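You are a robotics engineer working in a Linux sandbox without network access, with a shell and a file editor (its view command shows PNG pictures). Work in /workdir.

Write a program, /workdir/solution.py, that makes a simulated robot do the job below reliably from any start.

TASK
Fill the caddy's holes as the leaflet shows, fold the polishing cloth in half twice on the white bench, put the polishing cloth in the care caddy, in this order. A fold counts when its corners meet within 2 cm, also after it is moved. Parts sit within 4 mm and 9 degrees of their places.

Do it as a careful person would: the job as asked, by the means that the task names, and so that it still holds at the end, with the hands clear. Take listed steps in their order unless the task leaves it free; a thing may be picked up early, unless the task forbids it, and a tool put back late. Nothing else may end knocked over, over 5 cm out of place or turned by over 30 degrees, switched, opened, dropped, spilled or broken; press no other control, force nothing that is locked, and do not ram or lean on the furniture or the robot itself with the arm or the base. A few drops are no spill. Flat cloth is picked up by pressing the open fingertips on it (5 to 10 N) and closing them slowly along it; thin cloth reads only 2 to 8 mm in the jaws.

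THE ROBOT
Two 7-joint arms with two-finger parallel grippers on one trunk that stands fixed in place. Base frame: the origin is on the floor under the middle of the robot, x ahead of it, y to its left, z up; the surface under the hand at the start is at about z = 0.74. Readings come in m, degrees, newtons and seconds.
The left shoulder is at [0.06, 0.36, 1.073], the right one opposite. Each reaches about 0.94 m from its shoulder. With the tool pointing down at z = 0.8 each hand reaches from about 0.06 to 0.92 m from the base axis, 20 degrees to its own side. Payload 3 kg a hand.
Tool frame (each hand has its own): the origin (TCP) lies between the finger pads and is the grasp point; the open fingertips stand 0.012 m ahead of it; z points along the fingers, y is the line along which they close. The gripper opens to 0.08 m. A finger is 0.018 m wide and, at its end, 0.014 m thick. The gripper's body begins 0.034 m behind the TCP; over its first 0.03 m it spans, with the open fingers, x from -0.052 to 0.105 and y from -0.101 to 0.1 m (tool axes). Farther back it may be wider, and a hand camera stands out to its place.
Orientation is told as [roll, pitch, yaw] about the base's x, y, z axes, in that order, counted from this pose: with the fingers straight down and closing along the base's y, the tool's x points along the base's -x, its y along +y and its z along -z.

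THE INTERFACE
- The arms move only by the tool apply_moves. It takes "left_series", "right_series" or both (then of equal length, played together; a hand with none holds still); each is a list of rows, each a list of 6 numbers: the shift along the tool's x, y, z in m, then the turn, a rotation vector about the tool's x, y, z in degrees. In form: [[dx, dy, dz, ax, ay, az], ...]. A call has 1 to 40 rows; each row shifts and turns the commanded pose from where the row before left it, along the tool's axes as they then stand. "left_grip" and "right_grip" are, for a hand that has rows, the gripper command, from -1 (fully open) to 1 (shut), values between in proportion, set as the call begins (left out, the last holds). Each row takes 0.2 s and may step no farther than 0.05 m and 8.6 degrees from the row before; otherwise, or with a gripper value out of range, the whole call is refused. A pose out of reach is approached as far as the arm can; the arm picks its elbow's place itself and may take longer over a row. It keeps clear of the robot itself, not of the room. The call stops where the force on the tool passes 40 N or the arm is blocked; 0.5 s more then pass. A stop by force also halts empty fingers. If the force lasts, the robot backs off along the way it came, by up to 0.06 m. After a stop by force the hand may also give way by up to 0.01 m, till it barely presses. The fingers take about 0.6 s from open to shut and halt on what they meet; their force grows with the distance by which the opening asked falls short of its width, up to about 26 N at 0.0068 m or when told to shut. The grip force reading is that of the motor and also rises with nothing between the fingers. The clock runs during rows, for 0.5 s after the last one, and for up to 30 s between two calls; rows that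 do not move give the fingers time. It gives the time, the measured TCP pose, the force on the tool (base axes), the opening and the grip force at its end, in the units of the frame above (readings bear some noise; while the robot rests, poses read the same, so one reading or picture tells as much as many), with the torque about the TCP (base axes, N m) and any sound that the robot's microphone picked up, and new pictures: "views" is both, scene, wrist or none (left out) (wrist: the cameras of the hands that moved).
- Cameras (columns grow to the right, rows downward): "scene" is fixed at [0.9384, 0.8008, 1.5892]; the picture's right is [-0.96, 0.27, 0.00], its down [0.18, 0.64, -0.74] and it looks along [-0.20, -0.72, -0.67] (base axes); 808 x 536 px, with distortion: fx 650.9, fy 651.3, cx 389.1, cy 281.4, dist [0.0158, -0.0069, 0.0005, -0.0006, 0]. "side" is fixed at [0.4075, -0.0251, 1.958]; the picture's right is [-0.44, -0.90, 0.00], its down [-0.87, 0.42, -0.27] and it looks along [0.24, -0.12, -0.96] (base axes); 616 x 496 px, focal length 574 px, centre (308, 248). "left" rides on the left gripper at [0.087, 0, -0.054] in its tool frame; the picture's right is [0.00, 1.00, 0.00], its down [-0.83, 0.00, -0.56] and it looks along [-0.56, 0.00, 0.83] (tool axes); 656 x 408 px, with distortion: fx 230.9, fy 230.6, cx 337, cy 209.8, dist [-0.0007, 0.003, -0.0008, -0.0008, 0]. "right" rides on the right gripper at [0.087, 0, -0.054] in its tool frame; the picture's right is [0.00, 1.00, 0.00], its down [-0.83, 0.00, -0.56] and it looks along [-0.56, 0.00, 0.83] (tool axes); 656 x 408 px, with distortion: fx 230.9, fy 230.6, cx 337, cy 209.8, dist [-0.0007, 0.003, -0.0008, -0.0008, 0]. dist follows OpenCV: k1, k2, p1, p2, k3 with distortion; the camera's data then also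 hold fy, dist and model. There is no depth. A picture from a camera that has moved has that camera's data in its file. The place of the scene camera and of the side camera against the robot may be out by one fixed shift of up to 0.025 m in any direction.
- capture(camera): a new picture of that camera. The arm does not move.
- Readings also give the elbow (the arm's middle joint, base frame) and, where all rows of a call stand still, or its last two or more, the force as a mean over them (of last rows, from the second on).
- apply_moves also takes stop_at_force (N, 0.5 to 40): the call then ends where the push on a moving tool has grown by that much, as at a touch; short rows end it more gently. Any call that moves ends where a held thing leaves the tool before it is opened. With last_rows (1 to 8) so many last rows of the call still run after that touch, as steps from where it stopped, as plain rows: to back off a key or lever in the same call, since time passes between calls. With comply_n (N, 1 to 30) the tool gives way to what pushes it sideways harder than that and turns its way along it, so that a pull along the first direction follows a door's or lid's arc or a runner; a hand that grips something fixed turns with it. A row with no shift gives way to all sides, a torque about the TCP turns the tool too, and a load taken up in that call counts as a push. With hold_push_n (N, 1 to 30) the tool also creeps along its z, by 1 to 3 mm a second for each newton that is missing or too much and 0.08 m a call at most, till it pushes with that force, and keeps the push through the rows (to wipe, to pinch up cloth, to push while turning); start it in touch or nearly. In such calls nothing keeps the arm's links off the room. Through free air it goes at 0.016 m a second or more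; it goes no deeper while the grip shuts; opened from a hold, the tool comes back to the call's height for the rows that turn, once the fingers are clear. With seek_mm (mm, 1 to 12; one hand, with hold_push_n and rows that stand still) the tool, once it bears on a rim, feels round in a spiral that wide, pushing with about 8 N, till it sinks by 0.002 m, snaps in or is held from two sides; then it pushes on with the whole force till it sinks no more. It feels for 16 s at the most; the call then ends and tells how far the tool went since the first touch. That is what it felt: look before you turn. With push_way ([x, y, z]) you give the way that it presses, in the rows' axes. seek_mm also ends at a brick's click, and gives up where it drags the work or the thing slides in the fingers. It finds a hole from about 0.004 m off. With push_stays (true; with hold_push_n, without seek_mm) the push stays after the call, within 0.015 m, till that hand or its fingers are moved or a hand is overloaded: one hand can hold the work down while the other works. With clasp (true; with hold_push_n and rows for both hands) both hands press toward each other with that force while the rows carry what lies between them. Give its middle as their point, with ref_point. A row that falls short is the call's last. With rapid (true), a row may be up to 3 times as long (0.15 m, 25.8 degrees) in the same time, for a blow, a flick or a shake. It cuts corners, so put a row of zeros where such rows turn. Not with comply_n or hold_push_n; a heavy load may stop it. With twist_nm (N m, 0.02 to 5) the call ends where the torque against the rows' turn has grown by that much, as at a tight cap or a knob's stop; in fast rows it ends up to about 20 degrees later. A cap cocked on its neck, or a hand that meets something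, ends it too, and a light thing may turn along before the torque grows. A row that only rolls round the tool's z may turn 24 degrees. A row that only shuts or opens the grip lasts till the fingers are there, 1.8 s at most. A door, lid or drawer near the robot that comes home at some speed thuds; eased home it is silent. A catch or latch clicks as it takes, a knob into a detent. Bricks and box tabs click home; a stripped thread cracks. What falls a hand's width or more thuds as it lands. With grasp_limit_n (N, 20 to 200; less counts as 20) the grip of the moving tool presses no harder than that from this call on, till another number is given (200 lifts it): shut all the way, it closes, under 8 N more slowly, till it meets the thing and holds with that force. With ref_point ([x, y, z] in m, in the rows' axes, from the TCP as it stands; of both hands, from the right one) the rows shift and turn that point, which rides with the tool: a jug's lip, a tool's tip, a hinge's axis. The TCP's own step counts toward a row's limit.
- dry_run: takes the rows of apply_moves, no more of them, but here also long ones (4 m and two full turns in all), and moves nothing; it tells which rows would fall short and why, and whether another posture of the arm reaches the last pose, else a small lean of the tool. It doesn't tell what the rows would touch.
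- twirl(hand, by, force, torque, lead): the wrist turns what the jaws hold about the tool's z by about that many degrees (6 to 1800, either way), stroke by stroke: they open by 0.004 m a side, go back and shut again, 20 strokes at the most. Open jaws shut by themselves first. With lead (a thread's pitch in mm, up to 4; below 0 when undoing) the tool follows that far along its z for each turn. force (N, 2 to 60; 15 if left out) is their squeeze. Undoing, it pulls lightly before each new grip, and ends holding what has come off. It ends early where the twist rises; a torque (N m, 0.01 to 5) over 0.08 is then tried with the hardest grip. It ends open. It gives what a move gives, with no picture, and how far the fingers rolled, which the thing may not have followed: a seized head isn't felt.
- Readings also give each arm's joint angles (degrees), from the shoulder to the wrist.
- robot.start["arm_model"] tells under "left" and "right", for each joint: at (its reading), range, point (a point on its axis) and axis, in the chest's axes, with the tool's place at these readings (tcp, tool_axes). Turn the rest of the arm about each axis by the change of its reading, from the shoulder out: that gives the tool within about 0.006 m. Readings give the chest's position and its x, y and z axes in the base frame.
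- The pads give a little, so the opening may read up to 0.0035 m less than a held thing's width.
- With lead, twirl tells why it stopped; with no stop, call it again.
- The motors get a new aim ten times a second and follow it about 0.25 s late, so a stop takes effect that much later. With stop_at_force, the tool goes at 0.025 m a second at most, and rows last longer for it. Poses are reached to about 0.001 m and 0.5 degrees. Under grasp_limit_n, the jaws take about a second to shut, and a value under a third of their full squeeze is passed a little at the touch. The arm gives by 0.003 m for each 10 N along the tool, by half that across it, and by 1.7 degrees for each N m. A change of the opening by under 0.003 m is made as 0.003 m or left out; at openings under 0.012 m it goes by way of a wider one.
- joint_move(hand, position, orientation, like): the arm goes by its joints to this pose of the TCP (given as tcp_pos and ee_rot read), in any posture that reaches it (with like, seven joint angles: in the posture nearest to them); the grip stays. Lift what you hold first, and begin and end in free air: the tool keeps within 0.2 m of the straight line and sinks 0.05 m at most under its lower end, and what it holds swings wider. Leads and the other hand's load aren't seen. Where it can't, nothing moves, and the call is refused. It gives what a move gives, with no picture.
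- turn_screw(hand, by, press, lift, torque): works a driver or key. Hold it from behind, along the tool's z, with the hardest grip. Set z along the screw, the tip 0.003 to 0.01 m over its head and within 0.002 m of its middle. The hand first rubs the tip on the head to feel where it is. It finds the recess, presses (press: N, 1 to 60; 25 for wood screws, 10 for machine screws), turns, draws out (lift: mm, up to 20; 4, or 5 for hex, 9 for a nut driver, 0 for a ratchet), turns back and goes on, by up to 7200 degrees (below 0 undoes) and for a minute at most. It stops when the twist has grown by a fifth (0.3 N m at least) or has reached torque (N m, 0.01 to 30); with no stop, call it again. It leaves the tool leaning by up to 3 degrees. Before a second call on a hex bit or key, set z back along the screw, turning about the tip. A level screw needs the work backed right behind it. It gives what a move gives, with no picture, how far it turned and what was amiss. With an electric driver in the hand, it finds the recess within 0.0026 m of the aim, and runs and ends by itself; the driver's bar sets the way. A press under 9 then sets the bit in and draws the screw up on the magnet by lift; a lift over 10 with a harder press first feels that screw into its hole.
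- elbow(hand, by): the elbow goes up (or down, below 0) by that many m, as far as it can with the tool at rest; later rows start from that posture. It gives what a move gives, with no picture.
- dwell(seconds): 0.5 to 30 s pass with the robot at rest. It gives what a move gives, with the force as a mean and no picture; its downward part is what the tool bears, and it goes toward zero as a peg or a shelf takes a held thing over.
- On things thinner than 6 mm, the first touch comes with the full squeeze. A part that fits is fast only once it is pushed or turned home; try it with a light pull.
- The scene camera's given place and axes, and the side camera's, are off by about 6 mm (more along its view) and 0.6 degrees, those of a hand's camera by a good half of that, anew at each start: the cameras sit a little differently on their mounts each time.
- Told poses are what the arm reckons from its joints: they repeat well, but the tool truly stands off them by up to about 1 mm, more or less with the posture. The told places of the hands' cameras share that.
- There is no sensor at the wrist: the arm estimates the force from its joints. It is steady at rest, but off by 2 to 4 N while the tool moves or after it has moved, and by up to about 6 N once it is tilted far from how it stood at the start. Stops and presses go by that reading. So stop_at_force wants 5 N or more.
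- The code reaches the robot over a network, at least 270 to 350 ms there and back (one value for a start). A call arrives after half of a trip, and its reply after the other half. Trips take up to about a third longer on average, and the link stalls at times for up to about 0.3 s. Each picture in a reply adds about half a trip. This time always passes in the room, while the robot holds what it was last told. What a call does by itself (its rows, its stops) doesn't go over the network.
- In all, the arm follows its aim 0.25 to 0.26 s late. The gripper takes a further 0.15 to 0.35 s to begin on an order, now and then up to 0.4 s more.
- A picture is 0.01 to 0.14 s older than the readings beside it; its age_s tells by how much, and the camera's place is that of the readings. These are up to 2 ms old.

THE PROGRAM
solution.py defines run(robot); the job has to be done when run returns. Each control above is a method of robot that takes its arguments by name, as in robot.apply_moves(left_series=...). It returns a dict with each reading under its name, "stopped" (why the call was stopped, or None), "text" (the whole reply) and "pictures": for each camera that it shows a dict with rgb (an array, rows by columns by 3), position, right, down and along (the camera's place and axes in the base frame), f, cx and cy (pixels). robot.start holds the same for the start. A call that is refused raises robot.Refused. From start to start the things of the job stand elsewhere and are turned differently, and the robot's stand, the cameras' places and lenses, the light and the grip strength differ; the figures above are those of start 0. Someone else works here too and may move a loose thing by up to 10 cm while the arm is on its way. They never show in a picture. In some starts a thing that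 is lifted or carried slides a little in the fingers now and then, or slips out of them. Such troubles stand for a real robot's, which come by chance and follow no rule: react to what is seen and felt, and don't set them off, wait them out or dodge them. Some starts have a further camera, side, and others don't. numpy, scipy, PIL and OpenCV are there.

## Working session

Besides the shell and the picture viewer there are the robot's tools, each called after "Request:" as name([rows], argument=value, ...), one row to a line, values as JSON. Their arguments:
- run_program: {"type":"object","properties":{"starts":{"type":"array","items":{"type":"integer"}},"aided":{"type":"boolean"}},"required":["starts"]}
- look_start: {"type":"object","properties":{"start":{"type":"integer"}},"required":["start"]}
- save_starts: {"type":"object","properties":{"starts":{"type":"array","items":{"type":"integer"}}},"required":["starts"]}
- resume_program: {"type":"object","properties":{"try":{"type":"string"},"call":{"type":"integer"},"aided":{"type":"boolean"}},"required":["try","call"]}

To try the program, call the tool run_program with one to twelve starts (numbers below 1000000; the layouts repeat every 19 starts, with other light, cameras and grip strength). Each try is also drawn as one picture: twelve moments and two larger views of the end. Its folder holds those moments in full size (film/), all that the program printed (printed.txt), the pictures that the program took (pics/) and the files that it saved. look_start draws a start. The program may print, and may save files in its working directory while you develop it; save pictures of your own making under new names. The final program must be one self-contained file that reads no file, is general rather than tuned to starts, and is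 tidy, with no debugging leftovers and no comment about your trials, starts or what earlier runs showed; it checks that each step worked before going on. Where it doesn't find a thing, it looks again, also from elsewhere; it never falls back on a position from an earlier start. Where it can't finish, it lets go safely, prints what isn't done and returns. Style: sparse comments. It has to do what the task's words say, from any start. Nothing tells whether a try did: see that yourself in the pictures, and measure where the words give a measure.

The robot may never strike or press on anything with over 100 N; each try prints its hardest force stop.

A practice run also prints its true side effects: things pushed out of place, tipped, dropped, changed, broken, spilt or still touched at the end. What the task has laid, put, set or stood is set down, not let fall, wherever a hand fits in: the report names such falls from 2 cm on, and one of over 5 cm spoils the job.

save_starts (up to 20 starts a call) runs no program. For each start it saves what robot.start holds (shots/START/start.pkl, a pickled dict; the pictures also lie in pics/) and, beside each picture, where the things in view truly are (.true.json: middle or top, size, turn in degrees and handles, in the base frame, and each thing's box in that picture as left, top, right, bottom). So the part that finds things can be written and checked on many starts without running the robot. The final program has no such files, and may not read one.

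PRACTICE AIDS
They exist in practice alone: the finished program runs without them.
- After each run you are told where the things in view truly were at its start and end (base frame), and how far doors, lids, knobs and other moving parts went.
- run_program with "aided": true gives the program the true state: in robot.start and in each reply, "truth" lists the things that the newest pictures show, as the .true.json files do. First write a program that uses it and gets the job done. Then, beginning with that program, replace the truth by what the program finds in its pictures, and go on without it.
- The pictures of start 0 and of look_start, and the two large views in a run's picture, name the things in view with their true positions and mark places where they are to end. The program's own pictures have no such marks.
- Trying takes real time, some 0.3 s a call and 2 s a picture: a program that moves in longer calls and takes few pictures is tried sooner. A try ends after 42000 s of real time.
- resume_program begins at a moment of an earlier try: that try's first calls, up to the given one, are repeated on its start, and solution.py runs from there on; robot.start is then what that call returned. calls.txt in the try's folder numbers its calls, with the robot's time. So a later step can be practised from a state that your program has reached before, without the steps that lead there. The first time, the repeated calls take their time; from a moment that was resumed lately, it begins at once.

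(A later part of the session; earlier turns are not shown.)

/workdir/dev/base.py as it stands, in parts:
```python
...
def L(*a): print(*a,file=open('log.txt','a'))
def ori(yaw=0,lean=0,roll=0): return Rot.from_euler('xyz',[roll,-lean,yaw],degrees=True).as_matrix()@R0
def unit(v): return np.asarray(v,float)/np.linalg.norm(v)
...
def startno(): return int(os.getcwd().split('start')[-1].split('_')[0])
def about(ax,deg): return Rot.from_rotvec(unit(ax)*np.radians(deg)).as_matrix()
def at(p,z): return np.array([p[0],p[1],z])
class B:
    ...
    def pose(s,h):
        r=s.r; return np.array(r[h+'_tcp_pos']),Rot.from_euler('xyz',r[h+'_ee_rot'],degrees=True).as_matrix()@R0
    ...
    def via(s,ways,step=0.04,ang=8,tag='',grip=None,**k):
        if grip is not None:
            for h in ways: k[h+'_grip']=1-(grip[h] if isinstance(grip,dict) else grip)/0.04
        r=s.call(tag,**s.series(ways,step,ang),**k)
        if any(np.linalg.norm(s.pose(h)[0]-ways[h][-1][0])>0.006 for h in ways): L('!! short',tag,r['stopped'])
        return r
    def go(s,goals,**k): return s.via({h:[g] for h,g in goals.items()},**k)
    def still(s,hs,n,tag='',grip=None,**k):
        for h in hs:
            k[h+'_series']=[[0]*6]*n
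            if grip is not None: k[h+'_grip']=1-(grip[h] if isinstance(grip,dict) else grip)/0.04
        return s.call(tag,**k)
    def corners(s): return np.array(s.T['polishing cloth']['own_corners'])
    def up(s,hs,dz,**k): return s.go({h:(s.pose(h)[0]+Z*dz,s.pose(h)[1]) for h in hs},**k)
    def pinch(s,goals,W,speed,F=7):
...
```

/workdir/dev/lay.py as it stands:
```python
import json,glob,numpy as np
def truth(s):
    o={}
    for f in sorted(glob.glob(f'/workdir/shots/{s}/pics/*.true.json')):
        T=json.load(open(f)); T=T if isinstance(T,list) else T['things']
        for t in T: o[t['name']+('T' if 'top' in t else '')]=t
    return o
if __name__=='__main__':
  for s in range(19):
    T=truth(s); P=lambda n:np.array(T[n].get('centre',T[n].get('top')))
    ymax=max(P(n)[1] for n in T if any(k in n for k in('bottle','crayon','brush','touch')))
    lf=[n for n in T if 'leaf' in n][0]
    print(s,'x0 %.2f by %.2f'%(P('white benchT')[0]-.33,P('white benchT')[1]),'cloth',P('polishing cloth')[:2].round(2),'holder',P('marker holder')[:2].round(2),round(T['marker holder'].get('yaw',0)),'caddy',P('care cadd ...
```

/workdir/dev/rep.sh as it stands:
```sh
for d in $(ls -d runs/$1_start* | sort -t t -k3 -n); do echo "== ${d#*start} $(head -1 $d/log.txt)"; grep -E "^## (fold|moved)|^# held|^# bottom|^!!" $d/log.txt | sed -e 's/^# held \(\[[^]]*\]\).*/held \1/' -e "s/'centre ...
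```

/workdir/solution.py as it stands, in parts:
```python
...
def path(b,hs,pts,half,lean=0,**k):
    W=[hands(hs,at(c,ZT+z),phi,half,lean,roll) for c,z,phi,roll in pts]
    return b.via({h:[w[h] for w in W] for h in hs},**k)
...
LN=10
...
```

```bash
cd /workdir; cat runs/010_start1/solution.py | tail -32; bash dev/rep.sh 010 120 | head -70; tail -25 runs/011_start1/solution.py
```

```text
    path(b,hs,[(G+d*u,z,phi,0) for u,z in way],half,lean,views='wrist',tag='lay'); L('# laid',mm(b.corners()))
    letgo(b,hs,w)
def run(robot):
    b=B(robot); C=b.corners(); V=VAR[startno()//19%6]; L(V)
    x0=b.T['white benchT']['top'][0]-0.33; yr=C[:,1].min()+0.01
    phi=ang(C[0]+C[3]-C[1]-C[2]); d=dirv(phi-90); p1=22; d1=dirv(p1+90); cs=np.array([x0+0.185,yr+0.123,0]); G=cs-d1*0.072
    c=C.mean(0)+d*0.0035
    if not grab(b,H,c,phi,0.131,0.04,7): return
    hoist(b,H,c,phi,0.131,0,0.16,G-d1*0.02,p1); slay2(b,H,G,d1,p1,0.131,0,0.05)
    rep(b,'fold1',d1)
    C=b.corners(); r=(C[1]+C[2])/2; l=(C[0]+C[3])/2; e=unit(at(l-r,0)); dd=np.cross(Z,e)
    p2=ang(dd); half=0.075-V['ins']; lean=5
    G=np.array([x0+0.04,yr+0.09,0]); d2=dirv(5); p3=95
    if V['f2']=='Z':
        c=r+dd*0.075+e*(V['W']/2+V['on'])
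        if not grab(b,H,c,p2,half,V['W'],V['F'],lean): return
        hoist(b,H,c,p2,half,lean,0.285,G-d2*0.01,p3); rep(b,'hung',d2)
        zlay(b,H,G,p3,half,lean,V['W']+V['on'],(0,3))
    else:
        c=(r+l)/2+dd*0.075-e*0.004
        if not grab(b,H,c,p2,half,V['W'],V['F'],lean): return
        hoist(b,H,c,p2,half,lean,0.16,G-d2*0.02,p3); rep(b,'hung',d2)
        dz=(V['W']-0.04)/2; slay2(b,H,G,d2,p3,half,lean,0.05,[(u*(1-dz/0.135),max(0.008,z*(1-dz/0.135))) for u,z in SW])
    rep(b,'fold2',d2)
    b.go({'left':(np.array([0.5,0.55,1.0]),ori(-45))})
    K=b.corners().mean(0); s2=np.cross(Z,d2)
    if startno()%19==1: o=-unit(d2+s2); c=K-o*0.032; W=0.05; n=0.17
    else: o=-d2; c=K+s2*0.05-o*0.018; W=0.045; n=0.115
    ph=ang(o)-90; ph+=360*(ph<-90)
    if not grab(b,['right'],c,ph,0,W,7): return
    hoist(b,['right'],c,ph,0,0,n+0.04,c-o*(n+0.03),ph); rep(b,'hung',d2)
    slay2(b,['right'],c-o*(n+0.01),o,ph,0,0,0.08,[(u*n/0.131,max(0.007,z*n/0.131)) for u,z in SW]); rep(b,'moved',d2)
== 1 {'f2': 'S', 'W': 0.04, 'F': 7, 'ins': 0.02}
held [2.0, 2.0]
## fold1 [[0, 0, 0], [-5, 304, 0], [-6, 310, 1], [-2, 9, 1]] {'top_z': 0.755, 'lies_open': 0.54}
held [2.3, 2.0]
## fold2 [[0, 0, 0], [-102, 35, 0], [-68, -108, 0], [-50, -108, 0]] {'top_z': 0.768, 'lies_open': 0.33}
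held [3.5]
!! short clock: 78.2|left_tcp_pos: [0.4998, 0.5493, 1.0013]|left_ee_rot: [-0.1, 0.2, -45.0]|left_contact_force: [-0.2, -
!! short clock: 79.6|left_tcp_pos: [0.5, 0.5491, 1.0013]|left_ee_rot: [-0.1, 0.2, -45.0]|left_contact_force: [-0.2, -0.3
!! short clock: 83.2|left_tcp_pos: [0.5, 0.5491, 1.0013]|left_ee_rot: [-0.1, 0.2, -45.0]|left_contact_force: [0.7, -0.8,
!! short clock: 84.6|left_tcp_pos: [0.5, 0.5491, 1.0013]|left_ee_rot: [-0.1, 0.2, -45.0]|left_contact_force: [0.8, -0.6,
## moved [[0, 0, 15], [-81, 17, 0], [-34, -79, 0], [-36, 15, 7]] {'top_z': 0.781, 'lies_open': 0.26}
== 6 {'f2': 'S', 'W': 0.04, 'F': 7, 'ins': 0.02}
held [1.9, 1.9]
## fold1 [[0, 0, 0], [-4, 303, 0], [-8, 308, 1], [-1, 7, 1]] {'top_z': 0.755, 'lies_open': 0.54}
held [4.7, 2.1]
## fold2 [[0, 0, 0], [-93, 20, 0], [-57, -114, 1], [-49, -112, 0]] {'top_z': 0.774, 'lies_open': 0.33}
held [8.3]
## moved [[0, 0, 0], [-54, 24, 0], [-41, -21, 0], [-19, 29, -1]] {'top_z': 0.779, 'lies_open': 0.27}
== 20 {'f2': 'S', 'W': 0.06, 'F': 7, 'ins': 0.02}
held [2.2, 2.2]
## fold1 [[0, 0, 0], [-2, 303, 0], [-4, 309, 1], [-1, 8, 1]] {'top_z': 0.755, 'lies_open': 0.54}
held [6.4, 10.9]
!! short clock: 64.9|left_tcp_pos: [0.5478, 0.2145, 0.8404]|left_ee_rot: [-0.3, -4.9, -85.0]|left_contact_force: [-1.3, 
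## fold2 [[0, 0, 0], [1, -20, 2], [9, -67, 0], [14, -33, 1]] {'top_z': 0.776, 'lies_open': 0.3}
held [3.2]
!! short clock: 89.4|left_tcp_pos: [0.5001, 0.5496, 0.9998]|left_ee_rot: [0.1, -0.2, -45.4]|left_contact_force: [-3.2, -
!! short clock: 90.7|left_tcp_pos: [0.5001, 0.5496, 0.9998]|left_ee_rot: [0.1, -0.2, -45.4]|left_contact_force: [-3.4, -
!! short clock: 94.4|left_tcp_pos: [0.5001, 0.5496, 0.9998]|left_ee_rot: [0.1, -0.2, -45.4]|left_contact_force: [-3.3, -
!! short clock: 95.6|left_tcp_pos: [0.5, 0.5496, 0.9999]|left_ee_rot: [0.1, -0.2, -45.4]|left_contact_force: [-3.8, -1.5
## moved [[0, 0, 0], [-7, 111, 3], [40, 109, 8], [59, -4, 1]] {'top_z': 0.784, 'lies_open': 0.25}
== 25 {'f2': 'S', 'W': 0.06, 'F': 7, 'ins': 0.02}
held [1.9, 1.9]
## fold1 [[0, 0, 0], [0, 303, 0], [-6, 309, 1], [-1, 7, 1]] {'top_z': 0.755, 'lies_open': 0.54}
held [2.7, 10.0]
## fold2 [[0, 0, 0], [-22, 1, 0], [22, -73, 0], [16, -38, 0]] {'top_z': 0.767, 'lies_open': 0.33}
held [3.5]
## moved [[0, 0, 0], [44, 43, 1], [22, 24, 2], [3, -6, 0]] {'top_z': 0.772, 'lies_open': 0.27}
== 39 {'f2': 'S', 'W': 0.05, 'F': 12, 'ins': 0.012}
held [1.8, 1.8]
## fold1 [[0, 0, 0], [-3, 303, 0], [-4, 309, 1], [0, 8, 1]] {'top_z': 0.755, 'lies_open': 0.53}
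held [2.4, 2.7]
## fold2 [[0, 0, 0], [26, -6, 1], [23, -18, 0], [22, -10, 0]] {'top_z': 0.765, 'lies_open': 0.28}
held [2.4]
!! short clock: 83.3|left_tcp_pos: [0.5023, 0.5495, 0.9999]|left_ee_rot: [-0.2, 0.1, -45.2]|left_contact_force: [-2.3, 1
## moved [[0, 0, 0], [-89, -50, 0], [-90, -61, 0], [23, 7, 0]] {'top_z': 0.767, 'lies_open': 0.35}
== 44 {'f2': 'S', 'W': 0.05, 'F': 12, 'ins': 0.012}
held [1.9, 1.9]
## fold1 [[0, 0, 0], [-3, 303, 0], [-5, 311, 1], [-1, 9, 1]] {'top_z': 0.755, 'lies_open': 0.54}
held [4.3, 2.6]
!! short clock: 54.8|left_tcp_pos: [0.4441, 0.102, 0.9083]|left_ee_rot: [-0.3, -4.6, -84.6]|left_contact_force: [-0.3, -
## fold2 [[0, 0, 0], [17, -9, 0], [10, -13, 0], [34, -23, 0]] {'top_z': 0.766, 'lies_open': 0.29}
held [2.9]
## moved [[0, 0, 0], [9, -4, 1], [-8, 1, 3], [30, -24, 0]] {'top_z': 0.768, 'lies_open': 0.27}
== 58 {'f2': 'S', 'W': 0.078, 'F': 6, 'ins': 0.015}
held [2.4, 1.9]
## fold1 [[0, 0, 0], [-2, 303, 0], [-5, 308, 1], [2, 7, 1]] {'top_z': 0.755, 'lies_open': 0.54}
held [3.6, 3.8]
## fold2 [[0, 0, 0], [5, -3, 0], [3, -15, 0], [20, -5, 0]] {'top_z': 0.765, 'lies_open': 0.28}
held [2.9]
## moved [[0, 0, 0], [-108, -24, 0], [-121, -63, 0], [18, 4, 0]] {'top_z': 0.78, 'lies_open': 0.33}
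== 63 {'f2': 'S', 'W': 0.078, 'F': 6, 'ins': 0.015}
held [2.1, 2.1]
## fold1 [[0, 0, 0], [-5, 303, 0], [-8, 309, 1], [-1, 8, 1]] {'top_z': 0.755, 'lies_open': 0.54}
held [8.6, 2.6]
## fold2 [[0, 0, 0], [5, -31, 0], [1, -40, 0], [26, -30, 0]] {'top_z': 0.778, 'lies_open': 0.28}
held [3.1]
## moved [[0, 0, 0], [-3, -19, 0], [-17, -25, 0], [20, -29, 2]] {'top_z': 0.765, 'lies_open': 0.29}
== 77 {'f2': 'Z', 'W': 0.04, 'on': 0, 'F': 7, 'ins': 0.02}
held [2.1, 1.8]
## fold1 [[0, 0, 0], [6, 303, 0], [-3, 307, 0], [-1, 7, 1]] {'top_z': 0.757, 'lies_open': 0.53}
    R=about(s,tilt)@ori(ph); c=edge+o*(out-W/2)
    slew(b,{h:(at(c,0.9),R)},grip=W); b.go({h:(at(c,0.80),R)}); b.go({h:(at(c,0.7575),R)},step=0.02)
    b.still([h],3,hold_push_n=F,tag='push')
    for k in range(n):
        w=W*(1-(k+1)/n); st=list(R.T@(-o*W/2/n/2))+[0,0,0]
        b.call('scoop',**{h+'_series':[st,st]+[[0]*6]*(3 if k==n-1 else 0),h+'_grip':1-w/0.04},hold_push_n=F,views='wrist' if k in(1,n-1) else 'none')
    L('# held',[b.r[h+'_grip_width']*1000],mm(b.corners())); return ph
VAR={0:dict(F=6,io=.015,sp=3),1:dict(F=6,io=.015,sp=8),2:dict(F=10,io=.015,sp=3),3:dict(F=4,io=.015,sp=3),4:dict(F=6,io=.023,sp='limit'),5:dict(F=10,io=.02,sp=8)}
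def run(robot):
    b=B(robot); k=startno()//19%6; V=VAR[k]; L(V)
    x0,yr=fold1(b)
    C=b.corners(); r=(C[1]+C[2])/2; l=(C[0]+C[3])/2; e=unit(at(l-r,0)); dd=np.cross(Z,e)
    p2=ang(dd); half=(0.151-V['io']-0.03)/2
    G=np.array([x0+0.05,yr+0.09,0]); d2=dirv(5); p3=95
    c=(r+l)/2+dd*(V['io']+half)-e*0.004
    if not grab(b,H,c,p2,half,0.079,V['F'],0,V['sp']): return
    hoist(b,H,c,p2,half,0,0.155,G-d2*0.02,p3); rep(b,'hung',d2)
    slay2(b,H,G,d2,p3,half,0,0.05,0.112); rep(b,'fold2',d2)
    b.go({'left':(np.array([0.5,0.55,1.0]),ori(-45))})
    C=b.corners(); s2=np.cross(Z,d2); K=d2*min(C@d2)+s2*min(C@s2)
    T=(k+(startno()%19==6)*2)%4; L('## moved with',T)
    o,edge,tilt=[(-d2,K+s2*0.04,4),(-s2,K+d2*0.04,4),(-d2,K+s2*0.07,4),(-d2,K+s2*0.04,10)][T]
    ph=scoop(b,'right',edge,o,0.06,0.008,tilt,8); c=b.pose('right')[0]; n=0.105
    hoist(b,['right'],c,ph,0,0,n+0.06,c-o*(n+0.01),ph); rep(b,'hung',d2)
    slay2(b,['right'],c-o*(n-0.01),o,ph,0,0,0.08,n); rep(b,'moved',d2)
```

```bash
cd /workdir; cat > dev/e14.py <<'EOF'
def mm(v): return np.round(np.asarray(v)*1000).astype(int).tolist()
def dirv(a): return np.array([np.cos(np.radians(a)),np.sin(np.radians(a)),0])
def ang(v): return np.degrees(np.arctan2(v[1],v[0]))
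ZT=0.7535
SW=[(0,0.135),(0.02,0.118),(0.045,0.098),(0.07,0.075),(0.095,0.05),(0.118,0.026),(0.135,0.012),(0.145,0.008)]
def pair(c,phi,half,ln=(0,0)):
    s=dirv(phi); return {'left':(c+s*half,about(np.cross(Z,s),ln[0])@ori(phi-180)),'right':(c-s*half,about(np.cross(Z,-s),ln[1])@ori(phi))}
def seq(b,P,**k): return b.via({h:[p[h] for p in P] for h in P[0]},**k)
def rep(b,tag,d,i=0):
    C=b.corners(); s=np.cross(Z,d); T=b.T['polishing cloth']
    L('##',tag,[mm([(c-C[i])@d,(c-C[i])@s,c[2]-.741]) for c in C],T['top_z'],T['lies_open'],'D',mm(max(np.linalg.norm(a-c) for a in C for c in C)))
def fold1(b,A,al,far,W=0.04):
    C=b.corners(); f=unit(at(C[3]+C[2]-C[0]-C[1],0)); phi=ang(f)+90; c=C.mean(0)+f*0.0035
    d,s=dirv(al),dirv(al+90); p1=al+180*(far=='right'); ln=(0,-10) if far=='right' else (0,10)
    b.go(pair(at(c,0.9),phi,0.15),grip=W)
    ok=b.pinch(pair(c,phi,0.131),{h:W for h in H},3,7); L('# held',[b.r[h+'_grip_width']*1000 for h in H])
    if not ok: return
    G=A+d*0.151+s*(0.132-0.145); c2=G-s*0.02
    P=[pair(at(c,ZT+z),phi,0.131) for z in (0.015,0.04,0.075,0.11,0.145,0.16)]
    n=int(abs(p1-phi)/7)+1
    P+=[pair(at(c+(c2-c)*u,ZT+0.16),phi+(p1-phi)*u,0.131,np.array(ln)*u) for u in np.linspace(0,1,n+1)[1:]]
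    seq(b,P+P[-1:]*3,tag='hoist')
    seq(b,[pair(at(G+s*u,ZT+z),p1,0.131,ln) for u,z in SW],tag='lay')
    b.still(H,3,grip=0.05); b.up(H,0.08,step=0.02); b.up(H,0.06)
    pl,pr=b.pose('left')[0],b.pose('right')[0]
    if far=='left': b.via({'left':[(pl+[0,0.04,0],ori(al-175)),(pl+[-.04,0.08,0],ori(al-130)),(pl+[-.15,0.1,0],ori(al-90))],'right':[(pr+[0,-0.12,0],ori(al+10)),(pr+[0,-0.2,0],ori(al+50)),(pr+[0,-0.22,0],ori(al+90))]},views='both')
    else: b.via({'left':[(pl+[0,0.05,0],ori(al-30)),(pl+[0.03,0.06,0],ori(al-90))],'right':[(pr+[-0.02,-0.12,0],ori(al+150)),(pr+[-0.2,-0.18,0],ori(al+90))]},views='both')
    rep(b,'fold1',d); return True
def fold2(b,xe,al,far,V):
    near,end=([1,2],[0,3]) if far=='left' else ([0,3],[1,2])
    C=b.corners(); L('## fold1 over',mm(xe-C[near,0]),mm(C[near,2]-.741),mm(C[near,1]))
    d,s=dirv(al),dirv(al+90); E0=at(d*(C[end].mean(0)@d-0.303)+s*max(C[near]@s),0); rho=30; LN=4; W=0.08
    RL=about(-d,LN)@ori(al-90)
    def RR(r): return about(s,-r)@about(d,LN)@ori(al+90)
    def T(u,z,w):
        R=RR(rho); p=E0+s*0.010; p=p+d*(xe+u-p[0])/d[0]; n=R[:,1]*np.sign(R[:,1]@d)
        return {'right':(at(p,0.7415+z)+n*w/2-0.012*R[:,2],R)}
    cl=E0+s*0.128+d*V['pin']
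    b.go({'left':(at(cl+s*0.04,0.88),RL),**T(-0.05,0.1,W)},grip={'left':0.04,'right':W},views='wrist')
    seq(b,[T(-0.045,0.03,W),T(-0.03,-0.005,W),T(-0.02,-0.025,W)],step=0.015,tag='low',views='wrist')
    seq(b,[T(-0.007,-0.024,W),T(-0.006,0.001,W)],step=0.005,views='wrist',tag='scoop')
    for w in (0.062,0.044,0.026): seq(b,[T(-0.006,0.001,w)],step=0.004,grip=w,tag='part')
    b.still(['right'],1,grip=0.013,views='wrist'); b.still(['right'],3,grip=0,views='wrist',tag='shut')
    C=b.corners(); ins={'right':(T(-0.006,0,0)['right'][0]+0.012*RR(rho)[:,2]-E0)@d,'left':V['pin']+0.02}
    b.pinch({'left':(cl,RL)},{'left':0.04},3,7)
    L('# held',[round(b.r[h+'_grip_width']*1000,1) for h in H],mm(ins['right']),mm(b.corners()[near,2]-.741))
    if min(b.r[h+'_grip_width'] for h in H)<0.0006: return
    def P(E,z,th,r):
        t=d*np.cos(np.radians(th))+Z*np.sin(np.radians(th)); o={}
        for h,R,off,low in (('left',RL,0.128,0.012),('right',RR(r),0.010,0.007)):
            p=at(E,0.7415+z)+s*off-t*ins[h]; p[2]=max(p[2],0.7415+low); o[h]=(p-0.012*R[:,2],R)
        return o
    seq(b,[P(E0+d*u,z,th,r) for u,z,th,r in [(0.003,0.03,155,rho),(0.01,0.07,135,22),(0.02,0.115,120,12),(0.04,0.15,108,4),(0.07,0.16,97,0)]],step=0.02,views='both',tag='lift')
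    C=b.corners(); rep(b,'fold2 up',d); E=at(C[end].mean(0),0); L('## fold2 far',mm([(E-E0)@d,(E-E0)@s]))
    way=[(-0.125,0.145,80),(-0.09,0.125,65),(-0.065,0.105,55),(-0.042,0.08,42),(-0.024,0.055,28),(-0.011,0.03,15),(-0.003,0.014,5),(0,0.007,0)]
    seq(b,[P(E+d*u,z,th,V['land']*k/7) for k,(u,z,th) in enumerate(way)],step=0.02,views='wrist',tag='arc'); rep(b,'fold2 laid',d,end[0])
    if V['sw']:
        seq(b,[P(E+d*0.012,0.007,0,V['land'])],step=0.004,grip=0.024); seq(b,[P(E+d*0.05,0.007,0,V['land'])],step=0.01,views='wrist')
    else: b.still(H,3,grip=0.045,views='wrist')
    b.up(H,0.08,step=0.02,views='wrist'); b.up(H,0.08,views='both')
    rep(b,'fold2',d,end[0]); return True
def move(b,al,V):
    C=b.corners(); d,s=dirv(al),dirv(al+90); T=V['T']
    if max(np.linalg.norm(a-c) for a in C for c in C)>0.045: return
    b.go({'left':(np.array([0.5,0.55,1.0]),ori(-45))})
    c=at(C.mean(0),0)-d*0.146+s*0.072+d*(T/2-V['out']); R=ori(al+90)
    b.go({'right':(at(c,0.86),R)},grip=T,views='wrist')
    b.pinch({'right':(c,R)},{'right':T},3,6); L('# held',[b.r['right_grip_width']*1000]); rep(b,'moved pinch',d)
    n=0.146-(T-V['out'])+0.008
    b.via({'right':[(at(c+d*u*n,ZT+z*n),R) for u,z in [(0.02,0.15),(0.15,0.4),(0.4,0.7),(0.7,0.95),(1,1.1),(1,1.5)]]},step=0.02,views='both'); rep(b,'moved hung',d)
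    G=c+d*n
    b.via({'right':[(at(G-d*u*n/0.131,ZT+max(0.008,z*n/0.131)),R) for u,z in SW]},step=0.02,views='wrist')
    b.still(['right'],3,grip=0.05); b.up(['right'],0.08,step=0.02,views='wrist'); b.up(['right'],0.06,views='both'); rep(b,'moved',d)
D=dict(al=-15,v=.018,far='right',pin=.017,sw=0,land=0,T=.06,out=.008)
VAR=[{},dict(v=.024,sw=1,T=.07),dict(far='left',pin=.024,land=-15,out=.003),dict(al=-28,v=.021,sw=1,pin=.024,T=.05),dict(v=.014,land=-15,sw=1,T=.079,out=.012),dict(al=-10,v=.02,pin=.02,T=.06,out=0)]
def run(robot):
    b=B(robot); V={**D,**VAR[startno()//19%6]}; L(V)
    try:
        xe=b.T['white benchT']['top'][0]-0.36; A=np.array([xe-V['v'],b.T['marker holder']['centre'][1]+0.155-0.25*np.sin(np.radians(V['al'])),0])
        if fold1(b,A,V['al'],V['far']) and fold2(b,xe,V['al'],V['far'],V): move(b,V['al'],V)
    except Exception:
        import traceback; L('!! crash',traceback.format_exc())
EOF
cat dev/base.py dev/e14.py > solution.py
cat > dev/fake.py <<'EOF'
# kinematic stand-in to catch programming errors: python dev/fake.py START
import sys,pickle,os,numpy as np,importlib.util
sys.path.insert(0,'/workdir/dev')
from lay import truth
from scipy.spatial.transform import Rotation as Rot
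R0=np.diag([-1.,1,-1]); n=int(sys.argv[1])
class F:
    class Refused(Exception): pass
    def __init__(s):
        s.start=pickle.load(open(f'/workdir/shots/{n%19}/start.pkl','rb')); s.start['truth']=list(truth(n%19).values()); s.r=dict(s.start)
    def apply_moves(s,**k):
        r=s.r=dict(s.r); ls={len(k[h+'_series']) for h in('left','right') if h+'_series' in k}; assert len(ls)==1 and 1<=min(ls)<=40,ls
        for h in('left','right'):
            if h+'_series' not in k: continue
            p=np.array(r[h+'_tcp_pos']); R=Rot.from_euler('xyz',r[h+'_ee_rot'],degrees=True).as_matrix()@R0
            for w in k[h+'_series']:
                assert np.linalg.norm(w[:3])<=.05 and np.linalg.norm(w[3:])<=8.6
                p=p+R@w[:3]; R=R@Rot.from_rotvec(w[3:],degrees=True).as_matrix()
            r[h+'_tcp_pos']=p.round(4).tolist(); r[h+'_ee_rot']=Rot.from_matrix(R@R0).as_euler('xyz',degrees=True).round(1).tolist()
            if h+'_grip' in k: assert abs(k[h+'_grip'])<=1; r[h+'_grip_width']=max(.002,round((1-k[h+'_grip'])*.04,4))
        r['clock']+=.2*min(ls)+.8; return r
os.makedirs(f'/tmp/f_start{n}',exist_ok=True); os.chdir(f'/tmp/f_start{n}'); open('log.txt','w')
sp=importlib.util.spec_from_file_location('s','/workdir/solution.py'); m=importlib.util.module_from_spec(sp); sp.loader.exec_module(m); m.run(F())
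print(open('log.txt').read())
EOF
python3 dev/fake.py 1 | cut -c1-110 | tail -32; python3 dev/fake.py 44 | grep -c crash
```

```text
## fold1 over [-118, -419] [0, 0] [377, 342]
 l [0.44, 0.6041, 0.88] [0.0, -4.0, -105.0] F [0.0, 0.0, 0.0] w 0.04 29.4  0 J [10, 13, 5, 105, -1, 62, 16]
 r [0.3275, 0.4698, 0.8719] [-30.1, -3.5, 77.0] F [0.0, 0.0, 0.0] w 0.08 29.4  0 J [5, -8, 6, 137, 1, 51, 10]
low r [0.3575, 0.4618, 0.7469] [-30.1, -3.5, 77.0] F [0.0, 0.0, 0.0] w 0.08 32.199999999999996  0 J [5, -8, 6,
scoop r [0.3715, 0.458, 0.7729] [-30.1, -3.5, 77.0] F [0.0, 0.0, 0.0] w 0.08 34.8  0 J [5, -8, 6, 137, 1, 51, 
part r [0.3639, 0.46, 0.7684] [-30.1, -3.5, 77.0] F [0.0, 0.0, 0.0] w 0.062 36.199999999999996  0 J [5, -8, 6,
part r [0.3564, 0.462, 0.7639] [-30.1, -3.5, 77.0] F [0.0, 0.0, 0.0] w 0.044 37.599999999999994  0 J [5, -8, 6
part r [0.3489, 0.4641, 0.7594] [-30.1, -3.5, 77.0] F [0.0, 0.0, 0.0] w 0.026 38.99999999999999  0 J [5, -8, 6
 r [0.3489, 0.4641, 0.7594] [-30.1, -3.5, 77.0] F [0.0, 0.0, 0.0] w 0.013 39.99999999999999  0 J [5, -8, 6, 13
shut r [0.3489, 0.4641, 0.7594] [-30.1, -3.5, 77.0] F [0.0, 0.0, 0.0] w 0.002 41.39999999999999  0 J [5, -8, 6
 l [0.4296, 0.5655, 0.8] [0.0, -4.0, -105.0] F [0.0, 0.0, 0.0] w 0.04 42.79999999999999  0 J [10, 13, 5, 105, 
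 l [0.4296, 0.5655, 0.7545] [0.0, -4.0, -105.0] F [0.0, 0.0, 0.0] w 0.04 44.19999999999999  0 J [10, 13, 5, 10
push l [0.4296, 0.5655, 0.7545] [0.0, -4.0, -105.0] F [0.0, 0.0, 0.0] w 0.04 45.59999999999999  0 J [10, 13, 5
part l [0.4296, 0.5655, 0.7545] [0.0, -4.0, -105.0] F [0.0, 0.0, 0.0] w 0.028 46.59999999999999  0 J [10, 13, 
part l [0.4296, 0.5655, 0.7545] [0.0, -4.0, -105.0] F [0.0, 0.0, 0.0] w 0.016 47.59999999999999  0 J [10, 13, 
shut l [0.4296, 0.5655, 0.7545] [0.0, -4.0, -105.0] F [0.0, 0.0, 0.0] w 0.002 49.19999999999999  0 J [10, 13, 
# held [2.0, 2.0] -40 [0, 0]
lift l [0.4854, 0.5514, 0.8767] [0.0, -4.0, -105.0] F [0.0, 0.0, 0.0] w 0.002 52.79999999999999  0 J [10, 13, 
lift r [0.4453, 0.4382, 0.9532] [0.0, -4.0, 75.0] F [0.0, 0.0, 0.0] w 0.002 52.79999999999999  0 J [5, -8, 6, 
## fold2 up [[0, 0, 0], [50, -298, 0], [350, -253, 0], [300, 44, 0]] 0.743 1.0 D 432
## fold2 far [303, -320]
arc l [0.5876, 0.193, 0.7655] [0.0, -4.0, -105.0] F [0.0, 0.0, 0.0] w 0.002 60.39999999999999  0 J [10, 13, 5,
arc r [0.631, 0.0575, 0.7605] [0.0, -4.0, 75.0] F [0.0, 0.0, 0.0] w 0.002 60.39999999999999  0 J [5, -8, 6, 13
## fold2 laid [[-50, 298, 0], [0, 0, 0], [301, 45, 0], [250, 342, 0]] 0.743 1.0 D 432
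 l [0.5876, 0.193, 0.7655] [0.0, -4.0, -105.0] F [0.0, 0.0, 0.0] w 0.045 61.79999999999999  0 J [10, 13, 5, 10
 r [0.631, 0.0575, 0.7605] [0.0, -4.0, 75.0] F [0.0, 0.0, 0.0] w 0.045 61.79999999999999  0 J [5, -8, 6, 137, 
 l [0.5876, 0.193, 0.8455] [0.0, -4.0, -105.0] F [0.0, 0.0, 0.0] w 0.045 63.39999999999999  0 J [10, 13, 5, 10
 r [0.631, 0.0575, 0.8405] [0.0, -4.0, 75.0] F [0.0, 0.0, 0.0] w 0.045 63.39999999999999  0 J [5, -8, 6, 137, 
 l [0.5876, 0.193, 0.9255] [0.0, -4.0, -105.0] F [0.0, 0.0, 0.0] w 0.045 64.6  0 J [10, 13, 5, 105, -1, 62, 16
 r [0.631, 0.0575, 0.9205] [0.0, -4.0, 75.0] F [0.0, 0.0, 0.0] w 0.045 64.6  0 J [5, -8, 6, 137, 1, 51, 10]
## fold2 [[-50, 298, 0], [0, 0, 0], [301, 45, 0], [250, 342, 0]] 0.743 1.0 D 432

0
```

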